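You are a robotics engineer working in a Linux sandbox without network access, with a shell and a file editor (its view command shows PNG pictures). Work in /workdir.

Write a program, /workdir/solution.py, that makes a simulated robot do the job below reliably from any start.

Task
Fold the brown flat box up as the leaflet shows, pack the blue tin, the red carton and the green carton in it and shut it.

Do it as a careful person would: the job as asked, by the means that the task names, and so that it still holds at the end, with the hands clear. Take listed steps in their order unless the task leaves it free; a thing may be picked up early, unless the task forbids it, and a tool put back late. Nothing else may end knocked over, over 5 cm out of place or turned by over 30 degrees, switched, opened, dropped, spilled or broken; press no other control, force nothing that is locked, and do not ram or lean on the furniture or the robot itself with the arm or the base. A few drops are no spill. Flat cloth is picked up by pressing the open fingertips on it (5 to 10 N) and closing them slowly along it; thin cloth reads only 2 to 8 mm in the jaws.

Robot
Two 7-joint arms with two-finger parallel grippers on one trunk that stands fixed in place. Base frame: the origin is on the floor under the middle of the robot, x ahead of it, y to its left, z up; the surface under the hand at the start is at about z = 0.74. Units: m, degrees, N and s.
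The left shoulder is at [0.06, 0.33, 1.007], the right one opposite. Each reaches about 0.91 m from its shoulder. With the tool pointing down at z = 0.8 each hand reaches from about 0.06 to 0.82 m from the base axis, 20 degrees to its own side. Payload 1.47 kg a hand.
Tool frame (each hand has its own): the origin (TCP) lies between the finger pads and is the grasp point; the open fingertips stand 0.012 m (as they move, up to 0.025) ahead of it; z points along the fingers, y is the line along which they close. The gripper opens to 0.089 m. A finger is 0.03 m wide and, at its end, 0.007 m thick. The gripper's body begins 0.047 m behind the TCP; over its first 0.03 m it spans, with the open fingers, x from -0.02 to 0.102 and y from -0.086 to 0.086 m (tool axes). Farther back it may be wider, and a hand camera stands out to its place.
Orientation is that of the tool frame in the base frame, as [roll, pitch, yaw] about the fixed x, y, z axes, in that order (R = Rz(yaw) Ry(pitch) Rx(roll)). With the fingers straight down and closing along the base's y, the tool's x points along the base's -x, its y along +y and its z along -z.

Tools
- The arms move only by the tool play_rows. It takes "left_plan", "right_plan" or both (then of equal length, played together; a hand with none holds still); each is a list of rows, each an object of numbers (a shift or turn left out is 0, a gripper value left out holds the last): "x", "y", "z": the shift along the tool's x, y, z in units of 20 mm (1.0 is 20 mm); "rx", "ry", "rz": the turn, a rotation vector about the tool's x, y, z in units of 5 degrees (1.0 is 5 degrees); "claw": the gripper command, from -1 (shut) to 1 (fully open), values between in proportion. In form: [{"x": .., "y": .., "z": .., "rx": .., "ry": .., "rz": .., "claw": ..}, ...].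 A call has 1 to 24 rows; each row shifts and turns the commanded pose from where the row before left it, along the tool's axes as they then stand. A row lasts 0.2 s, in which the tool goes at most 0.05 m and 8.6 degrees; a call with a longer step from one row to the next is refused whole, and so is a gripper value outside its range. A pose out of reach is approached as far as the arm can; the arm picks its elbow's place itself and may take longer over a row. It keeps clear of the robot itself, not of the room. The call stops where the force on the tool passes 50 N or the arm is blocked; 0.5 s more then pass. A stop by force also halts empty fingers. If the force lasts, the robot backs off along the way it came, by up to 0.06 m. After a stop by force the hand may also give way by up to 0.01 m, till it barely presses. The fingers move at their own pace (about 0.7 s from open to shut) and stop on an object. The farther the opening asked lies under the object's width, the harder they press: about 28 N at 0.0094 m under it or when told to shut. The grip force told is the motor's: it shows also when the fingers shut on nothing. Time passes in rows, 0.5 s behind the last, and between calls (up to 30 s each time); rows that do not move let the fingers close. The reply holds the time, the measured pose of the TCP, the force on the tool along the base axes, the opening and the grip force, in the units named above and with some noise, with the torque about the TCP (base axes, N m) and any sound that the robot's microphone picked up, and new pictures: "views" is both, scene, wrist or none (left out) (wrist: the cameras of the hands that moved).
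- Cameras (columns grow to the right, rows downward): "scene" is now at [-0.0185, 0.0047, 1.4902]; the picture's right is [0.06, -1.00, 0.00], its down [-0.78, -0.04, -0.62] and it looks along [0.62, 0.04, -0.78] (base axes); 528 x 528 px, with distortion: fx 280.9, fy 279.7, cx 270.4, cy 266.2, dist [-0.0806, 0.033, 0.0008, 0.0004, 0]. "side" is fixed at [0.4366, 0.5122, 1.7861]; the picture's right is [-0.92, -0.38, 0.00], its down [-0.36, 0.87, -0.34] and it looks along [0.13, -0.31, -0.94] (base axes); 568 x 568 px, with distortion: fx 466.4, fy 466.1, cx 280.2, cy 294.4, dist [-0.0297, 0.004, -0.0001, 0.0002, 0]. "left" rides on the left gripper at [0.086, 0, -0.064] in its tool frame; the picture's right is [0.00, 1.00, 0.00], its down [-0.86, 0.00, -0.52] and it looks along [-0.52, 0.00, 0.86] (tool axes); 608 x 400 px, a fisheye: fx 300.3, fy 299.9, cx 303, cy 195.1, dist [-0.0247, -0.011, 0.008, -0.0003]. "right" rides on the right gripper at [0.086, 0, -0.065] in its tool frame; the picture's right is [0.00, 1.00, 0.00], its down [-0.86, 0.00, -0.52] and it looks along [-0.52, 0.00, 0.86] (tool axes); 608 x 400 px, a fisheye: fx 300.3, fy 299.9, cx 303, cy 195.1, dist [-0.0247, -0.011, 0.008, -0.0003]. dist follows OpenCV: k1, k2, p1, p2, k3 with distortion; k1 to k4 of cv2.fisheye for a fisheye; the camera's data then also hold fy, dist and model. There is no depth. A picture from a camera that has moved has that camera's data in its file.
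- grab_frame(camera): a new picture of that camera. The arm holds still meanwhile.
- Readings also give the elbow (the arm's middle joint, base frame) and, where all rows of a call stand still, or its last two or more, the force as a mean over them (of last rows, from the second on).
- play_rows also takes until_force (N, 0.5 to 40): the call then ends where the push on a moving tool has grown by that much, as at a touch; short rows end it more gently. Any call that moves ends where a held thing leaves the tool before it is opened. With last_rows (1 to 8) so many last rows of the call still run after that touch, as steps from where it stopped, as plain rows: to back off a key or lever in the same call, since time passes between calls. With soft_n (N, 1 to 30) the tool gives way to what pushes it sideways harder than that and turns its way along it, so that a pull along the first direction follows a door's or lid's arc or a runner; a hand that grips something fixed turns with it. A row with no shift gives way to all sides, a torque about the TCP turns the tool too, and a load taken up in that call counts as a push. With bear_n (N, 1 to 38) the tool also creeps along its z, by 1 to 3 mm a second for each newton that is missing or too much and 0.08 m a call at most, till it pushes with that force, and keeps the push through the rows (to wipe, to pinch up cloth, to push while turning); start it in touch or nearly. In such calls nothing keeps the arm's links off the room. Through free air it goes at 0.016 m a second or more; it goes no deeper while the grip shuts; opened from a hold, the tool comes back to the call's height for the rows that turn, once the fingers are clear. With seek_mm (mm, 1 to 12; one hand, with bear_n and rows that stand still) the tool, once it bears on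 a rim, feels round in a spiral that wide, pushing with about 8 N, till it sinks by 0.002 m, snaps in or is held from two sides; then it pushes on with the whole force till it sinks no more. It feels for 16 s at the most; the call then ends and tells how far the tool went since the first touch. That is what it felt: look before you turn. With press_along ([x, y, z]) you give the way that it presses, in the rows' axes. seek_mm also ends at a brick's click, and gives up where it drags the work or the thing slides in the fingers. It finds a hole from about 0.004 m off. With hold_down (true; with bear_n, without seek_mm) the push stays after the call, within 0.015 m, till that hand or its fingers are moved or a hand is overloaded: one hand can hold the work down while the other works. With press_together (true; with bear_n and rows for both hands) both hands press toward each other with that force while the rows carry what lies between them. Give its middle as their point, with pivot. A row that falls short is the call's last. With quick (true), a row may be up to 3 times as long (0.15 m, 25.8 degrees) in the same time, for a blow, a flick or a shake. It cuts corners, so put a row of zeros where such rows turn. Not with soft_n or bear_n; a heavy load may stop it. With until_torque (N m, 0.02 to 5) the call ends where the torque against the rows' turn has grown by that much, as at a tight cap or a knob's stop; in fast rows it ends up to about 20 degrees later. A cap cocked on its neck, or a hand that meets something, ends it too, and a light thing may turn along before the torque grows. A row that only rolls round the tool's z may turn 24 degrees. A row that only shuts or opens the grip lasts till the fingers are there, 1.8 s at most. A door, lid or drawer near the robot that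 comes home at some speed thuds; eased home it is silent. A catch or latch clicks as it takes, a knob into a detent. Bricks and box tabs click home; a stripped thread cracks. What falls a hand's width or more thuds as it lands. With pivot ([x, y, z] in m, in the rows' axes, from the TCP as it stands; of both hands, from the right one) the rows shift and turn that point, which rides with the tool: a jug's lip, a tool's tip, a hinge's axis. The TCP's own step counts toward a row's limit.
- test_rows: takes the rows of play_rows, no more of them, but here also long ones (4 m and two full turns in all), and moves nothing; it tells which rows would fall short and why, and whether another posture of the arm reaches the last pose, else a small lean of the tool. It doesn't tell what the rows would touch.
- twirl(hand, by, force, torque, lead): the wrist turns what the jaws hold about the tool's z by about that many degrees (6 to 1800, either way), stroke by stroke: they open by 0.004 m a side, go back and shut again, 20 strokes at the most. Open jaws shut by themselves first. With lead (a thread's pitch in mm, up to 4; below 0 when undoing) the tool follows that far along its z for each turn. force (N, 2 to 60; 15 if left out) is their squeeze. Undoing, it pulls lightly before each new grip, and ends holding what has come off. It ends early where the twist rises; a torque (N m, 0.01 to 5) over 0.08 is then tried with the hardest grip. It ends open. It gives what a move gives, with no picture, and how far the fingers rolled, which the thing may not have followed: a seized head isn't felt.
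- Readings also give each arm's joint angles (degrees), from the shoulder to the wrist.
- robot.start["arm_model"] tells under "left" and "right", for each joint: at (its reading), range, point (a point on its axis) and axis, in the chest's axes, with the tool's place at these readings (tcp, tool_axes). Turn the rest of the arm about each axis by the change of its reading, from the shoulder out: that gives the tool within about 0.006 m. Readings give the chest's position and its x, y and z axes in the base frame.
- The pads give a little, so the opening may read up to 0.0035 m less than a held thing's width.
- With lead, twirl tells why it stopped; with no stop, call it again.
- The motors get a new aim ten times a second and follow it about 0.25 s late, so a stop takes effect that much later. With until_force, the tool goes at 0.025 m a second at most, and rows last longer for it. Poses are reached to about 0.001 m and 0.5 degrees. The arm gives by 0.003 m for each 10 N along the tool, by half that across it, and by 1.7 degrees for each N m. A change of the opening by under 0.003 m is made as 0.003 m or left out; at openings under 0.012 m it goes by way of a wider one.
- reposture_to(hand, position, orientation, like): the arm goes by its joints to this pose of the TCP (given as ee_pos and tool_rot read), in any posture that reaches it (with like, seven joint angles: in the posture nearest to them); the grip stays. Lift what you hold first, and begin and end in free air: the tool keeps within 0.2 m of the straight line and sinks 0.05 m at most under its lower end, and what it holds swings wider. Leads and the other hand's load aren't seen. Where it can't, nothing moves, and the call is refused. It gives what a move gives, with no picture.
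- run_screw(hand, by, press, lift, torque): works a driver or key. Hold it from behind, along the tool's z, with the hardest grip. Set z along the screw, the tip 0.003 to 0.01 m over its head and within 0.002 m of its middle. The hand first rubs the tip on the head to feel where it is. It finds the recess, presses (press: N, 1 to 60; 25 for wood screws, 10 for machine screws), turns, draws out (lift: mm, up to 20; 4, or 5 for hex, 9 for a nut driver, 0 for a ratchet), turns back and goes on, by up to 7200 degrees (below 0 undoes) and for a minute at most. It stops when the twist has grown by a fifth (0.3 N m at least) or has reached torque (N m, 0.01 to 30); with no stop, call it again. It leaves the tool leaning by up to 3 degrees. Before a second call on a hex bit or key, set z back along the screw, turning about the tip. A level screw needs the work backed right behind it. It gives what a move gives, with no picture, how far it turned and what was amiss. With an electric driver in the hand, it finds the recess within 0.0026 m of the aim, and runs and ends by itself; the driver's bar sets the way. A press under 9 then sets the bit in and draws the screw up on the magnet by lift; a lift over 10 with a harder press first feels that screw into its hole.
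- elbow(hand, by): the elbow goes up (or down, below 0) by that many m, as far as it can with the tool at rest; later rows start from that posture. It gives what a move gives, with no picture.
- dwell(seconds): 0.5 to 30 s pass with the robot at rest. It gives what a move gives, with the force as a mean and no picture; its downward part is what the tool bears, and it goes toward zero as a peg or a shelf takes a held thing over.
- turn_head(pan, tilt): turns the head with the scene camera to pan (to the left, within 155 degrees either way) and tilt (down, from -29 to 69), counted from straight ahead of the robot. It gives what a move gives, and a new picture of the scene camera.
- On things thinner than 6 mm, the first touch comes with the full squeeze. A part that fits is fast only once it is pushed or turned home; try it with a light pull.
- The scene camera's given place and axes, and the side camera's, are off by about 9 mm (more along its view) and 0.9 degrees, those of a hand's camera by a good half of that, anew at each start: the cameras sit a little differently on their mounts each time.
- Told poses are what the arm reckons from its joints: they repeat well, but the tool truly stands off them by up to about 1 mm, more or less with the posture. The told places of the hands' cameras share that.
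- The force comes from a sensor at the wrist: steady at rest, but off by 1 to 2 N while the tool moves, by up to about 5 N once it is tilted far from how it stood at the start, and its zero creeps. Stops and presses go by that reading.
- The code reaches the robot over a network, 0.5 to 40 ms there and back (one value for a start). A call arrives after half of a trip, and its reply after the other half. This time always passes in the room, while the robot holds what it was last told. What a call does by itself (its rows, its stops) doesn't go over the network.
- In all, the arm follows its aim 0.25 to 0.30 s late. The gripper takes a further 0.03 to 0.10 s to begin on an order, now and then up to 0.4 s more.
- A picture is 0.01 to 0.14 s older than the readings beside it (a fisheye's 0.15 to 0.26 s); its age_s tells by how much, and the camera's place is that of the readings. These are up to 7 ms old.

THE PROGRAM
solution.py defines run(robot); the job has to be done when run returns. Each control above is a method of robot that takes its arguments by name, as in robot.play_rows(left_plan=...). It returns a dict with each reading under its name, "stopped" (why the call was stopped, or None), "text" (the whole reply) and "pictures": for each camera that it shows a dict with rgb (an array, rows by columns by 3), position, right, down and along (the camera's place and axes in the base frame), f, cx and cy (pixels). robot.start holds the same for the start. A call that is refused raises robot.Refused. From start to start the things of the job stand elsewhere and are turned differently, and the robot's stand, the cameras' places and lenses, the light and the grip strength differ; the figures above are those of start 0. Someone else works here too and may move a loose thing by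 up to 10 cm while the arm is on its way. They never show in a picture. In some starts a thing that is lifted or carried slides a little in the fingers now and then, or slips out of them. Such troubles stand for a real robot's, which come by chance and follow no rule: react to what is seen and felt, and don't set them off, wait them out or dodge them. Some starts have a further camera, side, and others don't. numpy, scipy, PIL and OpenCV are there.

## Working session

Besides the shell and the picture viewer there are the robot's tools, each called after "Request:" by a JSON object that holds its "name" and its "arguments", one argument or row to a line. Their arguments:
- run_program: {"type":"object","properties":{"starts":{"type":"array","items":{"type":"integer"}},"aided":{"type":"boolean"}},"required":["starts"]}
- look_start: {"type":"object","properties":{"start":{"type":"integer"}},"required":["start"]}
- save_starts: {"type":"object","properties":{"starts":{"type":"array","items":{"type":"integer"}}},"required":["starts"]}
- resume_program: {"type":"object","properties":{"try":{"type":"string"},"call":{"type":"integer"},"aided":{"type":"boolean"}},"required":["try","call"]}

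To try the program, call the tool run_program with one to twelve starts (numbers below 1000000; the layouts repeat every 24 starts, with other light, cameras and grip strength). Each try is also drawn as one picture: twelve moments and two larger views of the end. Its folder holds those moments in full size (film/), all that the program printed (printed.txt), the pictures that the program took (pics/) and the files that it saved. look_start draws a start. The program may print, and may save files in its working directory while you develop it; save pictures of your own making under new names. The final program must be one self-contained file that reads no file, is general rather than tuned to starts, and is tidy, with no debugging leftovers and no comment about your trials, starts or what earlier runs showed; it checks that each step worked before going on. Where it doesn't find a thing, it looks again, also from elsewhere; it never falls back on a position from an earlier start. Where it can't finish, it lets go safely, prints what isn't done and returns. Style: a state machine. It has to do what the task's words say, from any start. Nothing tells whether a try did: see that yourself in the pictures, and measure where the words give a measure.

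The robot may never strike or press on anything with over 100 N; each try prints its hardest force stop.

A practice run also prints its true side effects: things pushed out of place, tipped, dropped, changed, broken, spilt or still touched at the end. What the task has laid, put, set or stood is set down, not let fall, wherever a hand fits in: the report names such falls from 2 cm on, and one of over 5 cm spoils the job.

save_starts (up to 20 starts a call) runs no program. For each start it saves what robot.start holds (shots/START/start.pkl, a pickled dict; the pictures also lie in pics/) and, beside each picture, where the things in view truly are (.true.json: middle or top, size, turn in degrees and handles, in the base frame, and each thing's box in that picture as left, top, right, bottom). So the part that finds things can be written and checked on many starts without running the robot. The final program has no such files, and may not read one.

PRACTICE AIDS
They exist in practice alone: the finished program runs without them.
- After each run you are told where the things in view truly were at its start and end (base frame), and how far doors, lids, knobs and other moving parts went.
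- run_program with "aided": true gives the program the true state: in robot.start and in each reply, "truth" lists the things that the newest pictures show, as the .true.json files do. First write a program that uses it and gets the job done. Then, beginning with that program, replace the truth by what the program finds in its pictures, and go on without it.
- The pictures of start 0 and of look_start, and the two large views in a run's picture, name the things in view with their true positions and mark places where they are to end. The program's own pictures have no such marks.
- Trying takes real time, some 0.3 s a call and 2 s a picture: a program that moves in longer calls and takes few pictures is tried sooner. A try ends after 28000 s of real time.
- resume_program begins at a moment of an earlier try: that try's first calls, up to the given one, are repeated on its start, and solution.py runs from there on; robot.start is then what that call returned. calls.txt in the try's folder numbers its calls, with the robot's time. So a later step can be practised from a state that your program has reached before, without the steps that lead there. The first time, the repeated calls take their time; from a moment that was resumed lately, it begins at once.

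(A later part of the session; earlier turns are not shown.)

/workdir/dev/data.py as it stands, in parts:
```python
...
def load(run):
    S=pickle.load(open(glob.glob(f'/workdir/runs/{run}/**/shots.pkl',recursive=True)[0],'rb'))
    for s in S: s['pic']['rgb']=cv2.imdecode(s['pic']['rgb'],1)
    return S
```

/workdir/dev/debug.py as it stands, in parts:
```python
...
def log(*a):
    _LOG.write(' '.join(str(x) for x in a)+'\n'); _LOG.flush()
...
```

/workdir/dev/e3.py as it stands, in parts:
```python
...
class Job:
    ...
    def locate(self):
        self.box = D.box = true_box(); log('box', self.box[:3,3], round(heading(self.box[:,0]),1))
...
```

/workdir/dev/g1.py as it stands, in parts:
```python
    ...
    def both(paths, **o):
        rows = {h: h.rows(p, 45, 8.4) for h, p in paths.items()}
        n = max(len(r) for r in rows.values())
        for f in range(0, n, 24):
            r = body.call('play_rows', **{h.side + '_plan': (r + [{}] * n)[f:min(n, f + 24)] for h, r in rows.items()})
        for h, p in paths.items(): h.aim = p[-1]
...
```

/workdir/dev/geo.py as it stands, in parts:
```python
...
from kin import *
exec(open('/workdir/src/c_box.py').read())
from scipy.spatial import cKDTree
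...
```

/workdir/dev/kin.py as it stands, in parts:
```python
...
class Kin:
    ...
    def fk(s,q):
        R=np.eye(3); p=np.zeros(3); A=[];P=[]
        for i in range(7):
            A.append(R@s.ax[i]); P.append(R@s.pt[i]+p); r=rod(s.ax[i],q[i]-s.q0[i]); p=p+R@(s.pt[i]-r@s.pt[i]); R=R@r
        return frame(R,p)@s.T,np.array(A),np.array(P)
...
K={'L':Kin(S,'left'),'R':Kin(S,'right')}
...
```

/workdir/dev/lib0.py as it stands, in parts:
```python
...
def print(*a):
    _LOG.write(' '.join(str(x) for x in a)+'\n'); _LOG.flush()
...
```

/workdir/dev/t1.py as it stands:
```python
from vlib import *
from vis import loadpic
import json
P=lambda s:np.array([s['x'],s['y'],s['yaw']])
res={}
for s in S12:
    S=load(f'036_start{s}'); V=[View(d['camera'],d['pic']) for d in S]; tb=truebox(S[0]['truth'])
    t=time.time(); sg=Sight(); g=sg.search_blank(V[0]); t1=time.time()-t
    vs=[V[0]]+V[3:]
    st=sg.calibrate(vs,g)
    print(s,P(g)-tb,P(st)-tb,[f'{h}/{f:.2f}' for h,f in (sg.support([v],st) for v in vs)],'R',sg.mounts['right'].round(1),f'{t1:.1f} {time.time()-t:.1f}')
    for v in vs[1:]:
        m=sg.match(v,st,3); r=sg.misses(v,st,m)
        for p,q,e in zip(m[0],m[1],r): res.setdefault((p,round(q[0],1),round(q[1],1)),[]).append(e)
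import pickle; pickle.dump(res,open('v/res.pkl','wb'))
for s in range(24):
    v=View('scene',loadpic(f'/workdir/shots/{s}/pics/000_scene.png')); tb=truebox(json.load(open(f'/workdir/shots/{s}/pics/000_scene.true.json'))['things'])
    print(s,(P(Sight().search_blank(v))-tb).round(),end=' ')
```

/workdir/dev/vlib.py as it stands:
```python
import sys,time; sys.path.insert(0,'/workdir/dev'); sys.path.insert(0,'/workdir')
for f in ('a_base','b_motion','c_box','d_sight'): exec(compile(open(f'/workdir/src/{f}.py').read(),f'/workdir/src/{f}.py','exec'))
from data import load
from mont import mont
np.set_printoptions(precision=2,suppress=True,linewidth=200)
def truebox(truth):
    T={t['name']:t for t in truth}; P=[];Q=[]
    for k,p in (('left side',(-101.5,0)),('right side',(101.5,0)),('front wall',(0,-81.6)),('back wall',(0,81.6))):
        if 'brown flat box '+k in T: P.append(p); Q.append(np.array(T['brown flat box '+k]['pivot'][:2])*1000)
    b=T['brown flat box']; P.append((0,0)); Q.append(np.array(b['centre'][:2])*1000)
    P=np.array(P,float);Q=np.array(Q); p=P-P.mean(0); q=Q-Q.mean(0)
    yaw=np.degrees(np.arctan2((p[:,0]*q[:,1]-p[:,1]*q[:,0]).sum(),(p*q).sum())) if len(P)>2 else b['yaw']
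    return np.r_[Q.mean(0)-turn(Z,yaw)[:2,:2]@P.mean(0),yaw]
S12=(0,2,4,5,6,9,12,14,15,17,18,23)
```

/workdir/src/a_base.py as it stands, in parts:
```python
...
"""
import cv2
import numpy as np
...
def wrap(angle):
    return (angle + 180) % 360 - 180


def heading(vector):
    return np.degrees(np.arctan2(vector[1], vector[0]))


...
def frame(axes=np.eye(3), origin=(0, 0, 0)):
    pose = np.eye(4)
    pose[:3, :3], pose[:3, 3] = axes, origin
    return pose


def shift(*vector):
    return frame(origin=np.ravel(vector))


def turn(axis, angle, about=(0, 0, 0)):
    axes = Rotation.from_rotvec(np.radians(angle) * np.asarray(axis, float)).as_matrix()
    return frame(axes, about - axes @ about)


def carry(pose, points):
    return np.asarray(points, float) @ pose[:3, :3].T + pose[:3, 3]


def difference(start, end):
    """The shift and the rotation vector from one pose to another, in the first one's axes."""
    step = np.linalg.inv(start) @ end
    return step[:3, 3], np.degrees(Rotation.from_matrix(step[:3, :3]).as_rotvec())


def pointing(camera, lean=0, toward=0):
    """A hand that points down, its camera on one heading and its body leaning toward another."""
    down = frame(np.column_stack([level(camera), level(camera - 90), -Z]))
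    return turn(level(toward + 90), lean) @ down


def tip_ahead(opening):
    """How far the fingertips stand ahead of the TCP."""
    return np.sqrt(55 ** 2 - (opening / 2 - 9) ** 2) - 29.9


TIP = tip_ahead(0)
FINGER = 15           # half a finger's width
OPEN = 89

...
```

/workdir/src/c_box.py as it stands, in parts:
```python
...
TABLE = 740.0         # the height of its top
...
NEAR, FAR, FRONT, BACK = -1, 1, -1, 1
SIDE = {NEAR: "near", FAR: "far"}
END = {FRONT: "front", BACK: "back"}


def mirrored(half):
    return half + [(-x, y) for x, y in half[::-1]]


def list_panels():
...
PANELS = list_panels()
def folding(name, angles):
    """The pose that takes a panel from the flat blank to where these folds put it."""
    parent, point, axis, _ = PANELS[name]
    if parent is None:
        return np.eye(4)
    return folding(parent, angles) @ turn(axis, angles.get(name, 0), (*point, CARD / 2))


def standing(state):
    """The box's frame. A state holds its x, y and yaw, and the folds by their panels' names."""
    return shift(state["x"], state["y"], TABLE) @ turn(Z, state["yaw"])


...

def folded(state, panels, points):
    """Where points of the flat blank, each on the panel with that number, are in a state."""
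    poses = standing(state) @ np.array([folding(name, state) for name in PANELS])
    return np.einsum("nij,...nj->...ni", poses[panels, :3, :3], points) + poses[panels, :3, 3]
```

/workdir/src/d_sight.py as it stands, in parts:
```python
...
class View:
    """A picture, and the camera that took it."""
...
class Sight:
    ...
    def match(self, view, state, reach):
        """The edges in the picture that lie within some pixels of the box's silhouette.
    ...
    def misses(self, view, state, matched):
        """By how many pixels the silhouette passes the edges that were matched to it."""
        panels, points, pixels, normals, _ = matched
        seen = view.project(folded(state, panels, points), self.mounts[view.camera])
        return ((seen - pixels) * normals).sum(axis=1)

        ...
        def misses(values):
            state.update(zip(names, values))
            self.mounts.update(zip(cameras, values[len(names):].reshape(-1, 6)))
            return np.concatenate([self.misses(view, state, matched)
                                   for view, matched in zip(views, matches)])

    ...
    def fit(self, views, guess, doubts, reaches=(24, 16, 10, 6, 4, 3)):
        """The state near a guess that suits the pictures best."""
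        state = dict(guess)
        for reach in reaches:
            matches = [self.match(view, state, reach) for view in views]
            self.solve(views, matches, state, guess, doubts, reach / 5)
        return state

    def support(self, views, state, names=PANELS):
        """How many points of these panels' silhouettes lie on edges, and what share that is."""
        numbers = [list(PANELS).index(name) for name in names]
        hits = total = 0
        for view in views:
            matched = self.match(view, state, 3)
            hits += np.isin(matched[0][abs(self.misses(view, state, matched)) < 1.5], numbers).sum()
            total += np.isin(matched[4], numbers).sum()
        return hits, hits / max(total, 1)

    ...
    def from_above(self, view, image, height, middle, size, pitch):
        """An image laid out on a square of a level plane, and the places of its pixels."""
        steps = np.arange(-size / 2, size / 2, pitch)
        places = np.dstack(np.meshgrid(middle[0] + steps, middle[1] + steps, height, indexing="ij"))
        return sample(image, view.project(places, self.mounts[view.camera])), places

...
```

View /workdir/v/a.png

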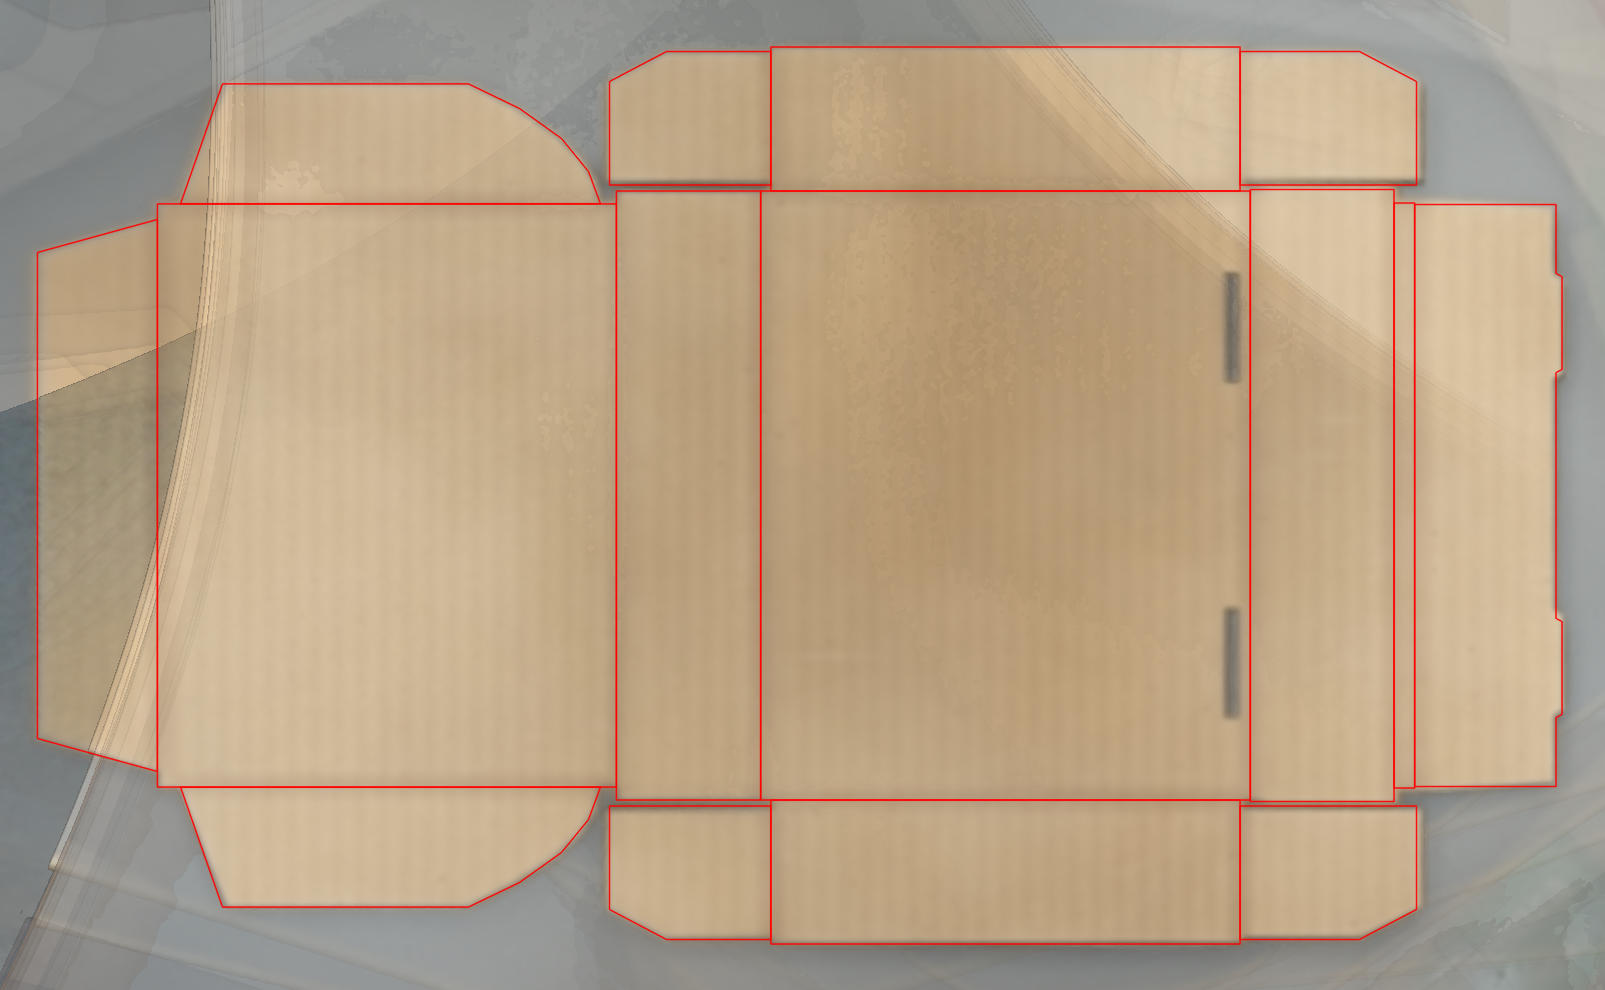

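```bash
cd /workdir
python3 - <<'E'
import re
s=open('src/d_sight.py').read()
s=re.sub(r'\bstate\b','box',s)
s=s.replace("Adjusts the doubted parts of the box","Adjusts the doubted figures of the box").replace("The box near a guess that suits","The box, near a guess, that suits").replace("The flat blank's rough box,","The flat blank's rough place,")
s=s.replace('''    def support(self, views''','''    def locate(self, views, guess, doubts):
        """As fit, but each doubted fold is first tried over its whole range."""
        def merit(box):
            hits, share = self.support(views, box, reach=6)
            return hits - 0.5 * (hits / share - hits) if hits else -np.inf

        box = self.fit(views, guess, {name: doubts[name] for name in ("x", "y", "yaw")})
        for name in [name for name in doubts if name in PANELS]:
            angles = guess[name] + np.arange(-3, 3.01, 5 / doubts[name]) * doubts[name]
            box = max((dict(box, **{name: angle}) for angle in angles if angle > -6), key=merit)
        return self.fit(views, box, doubts, (16, 10, 6, 4, 3))

    def support(self, views''')
s=s.replace("def support(self, views, box, names=PANELS):","def support(self, views, box, names=PANELS, reach=3):")
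s=s.replace('''            matched = self.match(view, box, 3)
            hits += np.isin(matched[0][abs(self.misses(view, box, matched)) < 1.5], numbers).sum()
''','''            matched = self.match(view, box, reach)
            close = abs(self.misses(view, box, matched)) < 0.7 * reach
            hits += np.isin(matched[0][close], numbers).sum()
''')
s+='''
    def find_goods(self, view, name, near, radius, base):
        """The middle and the heading of one of the goods that lies on that height, or None."""
        (length, width, height), _ = GOODS[name]
        red, green, blue = np.moveaxis(view.colour + 4, -1, 0)
        tint = {"red carton": np.log(red / np.maximum(green, blue)) - 0.45,
                "green carton": np.log(green / np.maximum(red, blue)) - 0.12,
                "blue tin": np.minimum(np.log(blue / red) - 0.15, np.log(blue / green) - 0.03)}[name]
        pitch = radius / 200
        top, places = self.from_above(view, tint, base + height, near, 2 * radius, pitch)
        bottom, _ = self.from_above(view, tint, base, near, 2 * radius, pitch)
        print_gap = np.ones((int(4 / pitch) * 2 + 1,) * 2)
        solid = []
        for layer in (top, bottom):
            mask = cv2.morphologyEx(np.uint8(layer > 0), cv2.MORPH_CLOSE, print_gap)
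            for outline in cv2.findContours(mask, cv2.RETR_EXTERNAL, cv2.CHAIN_APPROX_SIMPLE)[0]:
                cv2.fillConvexPoly(mask, cv2.convexHull(outline), 1)
            solid.append(mask)
        best = 0.25, None
        for outline in cv2.findContours(solid[0] & solid[1], cv2.RETR_EXTERNAL,
                                        cv2.CHAIN_APPROX_SIMPLE)[0]:
            points = np.float32(places[outline[:, 0, 1], outline[:, 0, 0], :2])
            middle, sides, angle = cv2.minAreaRect(points)
            misfit = max(abs(max(sides) / length - 1), abs(min(sides) / width - 1))
            if misfit < best[0]:
                best = misfit, (np.array(middle), angle + 90 * (sides[0] < sides[1]))
        return best[1]
'''
open('src/d_sight.py','w').write(s)
s=open('src/c_box.py').read()
s=s.replace('''def standing(state):
    """The box's frame. A state holds its x, y and yaw, and the folds by their panels' names."""
    return shift(state["x"], state["y"], TABLE) @ turn(Z, state["yaw"])''','''def standing(box):
    """The frame of a box: a dict of its x, y and yaw, and of its folds by their panels' names."""
    return shift(box["x"], box["y"], TABLE) @ turn(Z, box["yaw"])''')
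s=s.replace("def folded(state,","def folded(box,").replace("are in a state.","are on a box.").replace("standing(state) @ np.array([folding(name, state)","standing(box) @ np.array([folding(name, box)")
s=s.replace('''END = {FRONT: "front", BACK: "back"}
''','''END = {FRONT: "front", BACK: "back"}
GOODS = {             # length, width and height; place in the box
    "blue tin": ((124, 56, 19), (0, 39)),
    "red carton": ((96, 46, 20), (-36, -28)),
    "green carton": ((62, 42, 18), (53, -28)),
}
''')
open('src/c_box.py','w').write(s)
s=open('src/a_base.py').read()
s+='''

def foremost(attitude, direction):
    """The spot of the shut fingertips that meets first what lies in that direction."""
    across = np.clip(3 * np.asarray(direction) @ attitude[:3, :2], -1, 1)
    return (FINGER * across[0], 6.5 * across[1], TIP)


def aligned(x, z):
    return frame(np.column_stack([x, np.cross(z, x), z]))
'''
open('src/a_base.py','w').write(s)
E
cat > src/b_motion.py <<'E'


# ------------------------------------------------------------------ motion

class Trouble(Exception):
    """A step did not go as it should."""


class LostHold(Trouble):
    """What was between the fingers has left them."""


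def check(fact, trouble):
    if not fact:
        raise Trouble(trouble)


class Hand:
    """One arm: its readings, the pose that it was last sent to, and its moves."""

    def __init__(self, body, side):
        self.body, self.side = body, side
        self.outward = 1 if side == "left" else -1
        chest = np.array(body.reading["chest position"])
        self.shoulder = 1000 * (chest + body.reading["arm_model"][side]["point"][0])
        self.aim = self.pose
        self.pressing = False

    def read(self, name):
        return self.body.reading[f"{self.side}_{name}"]

    @property
    def pose(self):
        axes = Rotation.from_euler("xyz", self.read("tool_rot"), degrees=True).as_matrix()
        return frame(axes, 1000 * np.array(self.read("ee_pos")))

    @property
    def force(self):
        return np.array(self.read("contact_force"))

    @property
    def opening(self):
        return 1000 * self.read("grip_width")

    @property
    def height(self):
        """How far the fingertips are above the table."""
        return carry(self.pose, (0, 0, tip_ahead(self.opening)))[2] - TABLE

    def rows(self, path, step=45, spin=8.4, openings=()):
        """Rows through the poses. The jaws set out for each opening as its pose is reached."""
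        rows, last = [], self.aim
        for goal, opening in zip_longest(path, openings):
            move, twist = difference(last, goal)
            count = int(np.ceil(max(np.linalg.norm(move) / step, np.linalg.norm(twist) / spin, 1)))
            back = Rotation.from_rotvec(-np.radians(twist) / count).as_matrix()
            for _ in range(count):
                values = np.r_[move / count / 20, twist / count / 5]
                rows.append(dict(zip(("x", "y", "z", "rx", "ry", "rz"), values.tolist())))
                move = back @ move
            if opening is not None:
                rows[-1]["claw"] = float(np.clip(2 * opening / OPEN - 1, -1, 1))
            last = goal
        return rows

    def arrive(self, goal):
        """Makes sure that the hand is at its goal, as far as it doesn't give way to a load."""
        move, twist = difference(self.pose, goal)
        slack = np.linalg.norm(self.force)
        there = np.linalg.norm(move) < 8 + slack and np.linalg.norm(twist) < 3 + slack / 5
        self.aim = goal if there else self.pose
        check(there, f"the {self.side} hand fell short of a pose")

    def move(self, path, step=45, spin=8.4, openings=()):
        """Goes through the poses, by at most a step and a spin a row."""
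        self.body.play({self: self.rows(path, step, spin, openings)})
        self.arrive(path[-1])

    def feel(self, goal, force, step=3):
        """Goes toward a goal till it meets a force. True if it did."""
        if self.body.play({self: self.rows([goal], step)}, until_force=force):
            return True
        self.arrive(goal)
        return False

    def grip(self, opening):
        self.move([self.aim], openings=[opening])

    def press(self, force, direction=-Z):
        """Bears down on what the hand touches, and goes on doing so while the other one works."""
        self.body.play({self: [{}] * 4}, bear_n=force, hold_down=True,
                       press_along=(direction @ self.pose[:3, :3]).tolist())
        self.pressing = True

    def release(self):
        if self.pressing:
            self.aim = self.pose
            self.body.play({self: self.rows([shift(0, 0, 35) @ self.aim], 12)})
            self.aim = self.pose

    def bearing(self, pose):
        """The heading of the wrist from the shoulder."""
        return heading(carry(pose, (0, 0, -WRIST)) - self.shoulder)

    def split(self, pose):
        """A pose's lean as a rotation vector, its camera's heading, and that from the arm's."""
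        tilt = np.cross(-Z, pose[:3, 2])
        tilt *= np.arctan2(np.linalg.norm(tilt), -pose[2, 2]) / max(np.linalg.norm(tilt), 1e-9)
        camera = heading(Rotation.from_rotvec(-tilt).apply(pose[:3, 0]))
        return tilt, camera, wrap(camera - self.bearing(pose))

    def way(self, start, goal):
        """Poses from one to another that turn the wrist the way in which it doesn't wind up."""
        (tilt0, camera0, wrist0), (tilt1, camera1, wrist1) = self.split(start), self.split(goal)
        joint = self.read("joint angles")[6] * self.outward
        if abs(joint) > 100:
            wrist0 = joint + wrap(wrist0 - joint)
        roll = wrist1 - wrist0 + wrap(camera1 - camera0 - wrist1 + wrist0)
        count = int(np.ceil(max(np.linalg.norm(goal[:3, 3] - start[:3, 3]) / 42, 1,
                                np.hypot(roll, np.degrees(np.linalg.norm(tilt1 - tilt0))) / 7.8)))
        path = []
        for part in np.arange(1, count + 1) / count:
            lean = Rotation.from_rotvec(tilt0 + part * (tilt1 - tilt0)).as_matrix()
            path.append(frame(lean @ pointing(camera0 + part * roll)[:3, :3],
                              start[:3, 3] + part * (goal[:3, 3] - start[:3, 3])))
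        return path

    def travel(self, goal, height, opening=None):
        """Up to a height above the table, across, and down to the goal."""
        self.release()
        start, over = (shift(0, 0, max(0, TABLE + height - pose[2, 3])) @ pose
                       for pose in (self.aim, goal))
        self.move([start, *self.way(start, over), goal], openings=[None, opening])


class Body:
    """The robot: its two hands, its latest readings and what it has heard."""

    def __init__(self, robot):
        self.robot = robot
        self.reading = dict(robot.start)
        self.hands = self.left, self.right = Hand(self, "left"), Hand(self, "right")
        self.clicks = 0

    def call(self, name, **arguments):
        try:
            reply = getattr(self.robot, name)(**arguments)
        except self.robot.Refused as refusal:
            raise Trouble(f"{name} was refused: {refusal}") from None
        self.reading.update(reply)
        self.clicks += sum(line.count("click") for line in reply["text"].splitlines()
                           if line.startswith("heard"))
        if reply["stopped"]:
            for hand in self.hands:
                hand.aim = hand.pose
        return reply

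    def play(self, plans, **options):
        """Plays rows for one hand or both. True if the force that was waited for ended them."""
        count = max(map(len, plans.values()))
        for hand in plans:
            hand.pressing = False
        for first in range(0, count, 24):
            part = {f"{hand.side}_plan": (rows + [{}] * count)[first:min(first + 24, count)]
                    for hand, rows in plans.items()}
            stopped = self.call("play_rows", **part, **options)["stopped"]
            if stopped and "held thing" in stopped:
                raise LostHold(stopped)
            if stopped:
                check("until_force" in options and "force" in stopped, stopped)
                return True
        return False

    def together(self, goals, opening=None):
        """Takes both hands through free air to their goals at once."""
        self.play({hand: hand.rows(hand.way(hand.aim, goal), openings=[opening])
                   for hand, goal in goals.items()})
        for hand, goal in goals.items():
            hand.arrive(goal)

    def wait(self, seconds):
        self.call("dwell", seconds=seconds)

    def views(self, *cameras):
        self.wait(0.5)
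        return [View(camera, self.call("grab_frame", camera=camera)["pictures"][camera])
                for camera in cameras]
E
sed -i 's/^import cv2$/from itertools import product, zip_longest\n\nimport cv2/; s/^OPEN = 89$/OPEN = 89\nWRIST = 247           # from the TCP back to the wrist/' src/a_base.py
grep -h "TOUCH\|until" runs/03[0-4]*/log.txt | head -2; grep -rh "stopped" runs/030_start16/printed.txt runs/0[12]*/log.txt | grep -o "stopped in.*" | sed 's/row [0-9]*/row N/' | cut -c1-140 | sort | uniq -c; grep -h -i "stopped in" runs/00*/printed.txt runs/00*/log.txt 2>/dev/null | grep -o "stopped in.*" | sed 's/row [0-9]*/row N/' | cut -c1-160 | sort | uniq -c | head -5; python3 -c "
import sys; sys.path.insert(0,'dev')
from kin import *
T,A,P=K['L'].fk(K['L'].q0); print(carry(np.linalg.inv(T),P))"
```

```text
7 pack/<module> t413 R[1.2 36.8 12.7] F[0. -0.2 0.1] w56.0 TOUCH  | box[ 0. -0.] -0.0
14 pack/<module> t423 R[-35.9 -30.4 12.4] F[0.4 0.3 -0.1] w45.8 TOUCH  | box[ 0. -0.] -0.0
      3 stopped in row N (right hand): the held thing left the tool; the commanded pose is now the measured one
      1 stopped in row N (right hand): the held thing left the tool; the commanded pose is now the measured one  | FW=90 WT=9 IW=119 box[ 0.2 -0. ] 
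      1 stopped in row N (right hand): the held thing left the tool; the commanded pose is now the measured one  | IW=50 box[-0.3 -0.8] -0.0
      1 stopped in row N (right hand): the held thing left the tool; the commanded pose is now the measured one  | LS=66 LFE=147 FW=71 WT=101 box[ -
      1 stopped in row N (right hand): the held thing left the tool; the commanded pose is now the measured one  | LS=77 RS=77 WT=4 IW=77 box[-0.  0
      1 stopped in row N (right hand): the held thing left the tool; the commanded pose is now the measured one  | LS=78 RS=78 LFE=98 RFE=97 FW=89 W
      1 stopped in row N (right hand): the held thing left the tool; the commanded pose is now the measured one  | LS=80 RS=80 FW=90 WT=6 IW=91 box[
      1 stopped in row N (right hand): the held thing left the tool; the commanded pose is now the measured one  | LS=80 RS=80 LFE=95 RFE=94 FW=91 W
      1 stopped in row N (right hand): the held thing left the tool; the commanded pose is now the measured one  | LS=80 RS=80 LFE=96 RFE=96 FW=88 W
      1 stopped in row N (right hand): the held thing left the tool; the commanded pose is now the measured one  | LS=84 RS=84 LFE=89 RFE=89 WT=9 IW
      1 stopped in row N (right hand): the held thing left the tool; the commanded pose is now the measured one  | LS=85 RS=85 FW=89 IW=123 box[-0. 
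      1 stopped in row N (right hand): the held thing left the tool; the commanded pose is now the measured one  | LS=89 RS=89 LFE=107 RFE=106 FW=91
      1 stopped in row N (right hand): the held thing left the tool; the commanded pose is now the measured one  | LS=90 RS=90 LFE=90 RFE=90 WT=97 I
      1 stopped in row N (right hand): the held thing left the tool; the commanded pose is now the measured one  | WT=33 IW=125 box[ 0.2 -0.2] 0.0
      1 stopped in row N (right hand): the held thing left the tool; the commanded pose is now the measured one  | box[-0.  0.] 0.0
      1 stopped in row N (right hand): the held thing left the tool; the commanded pose is now the measured one  | box[-1.2 -2.9] -1.0
      1 stopped in row N (right hand): the held thing left the tool; the commanded pose is now the measured one') [41.3, 11.2, -40.1, 145.4, 58.7, 3
      1 stopped in row N (right hand): the held thing left the tool; the commanded pose is now the measured one') [41.3, 11.5, -40.0, 145.3, 59.2, 3
      1 stopped in row N (right hand): the held thing left the tool; the commanded pose is now the measured one') [41.3, 11.6, -39.8, 145.2, 59.5, 3
      1 stopped in row N (right hand): the held thing left the tool; the commanded pose is now the measured one') [62.5, -25.4, -78.1, 135.7, -30.9,
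      2 stopped in row N (left hand): the force on the tool changed by as much  | LS=0 RS=0 LFE=0 RFE=0 LBE=0 RBE=0 FW=0 WT=-0 IW=-0 BW=0 LW=-0 box [0.449, 0.211, 0.741
     18 stopped in row N (left hand): the force on the tool changed by as much as was asked; the commanded pose now lies on the row's line, as far along as the tool got
      1 stopped in row N (left hand): the force on the tool passed its limit at 50 N (the readings are from after the stop); the commanded pose is now the measured one
      1 stopped in row N (right hand): the force on the tool changed by as muc  | LS=0 RS=0 LFE=0 RFE=0 LBE=0 RBE=0 FW=0 WT=-0 IW=-0 BW=-0 LW=0 box [0.449, 0.211, 0.741
[[ 355.1  125.6   27.9]
 [ 355.1  125.6   27.9]
 [ 436.5  189.7 -246.2]
 [ 390.5  171.9 -264.1]
 [  69.    31.8 -246.8]
 [  69.    31.8 -246.8]
 [  -0.    -0.1 -149.8]]
```

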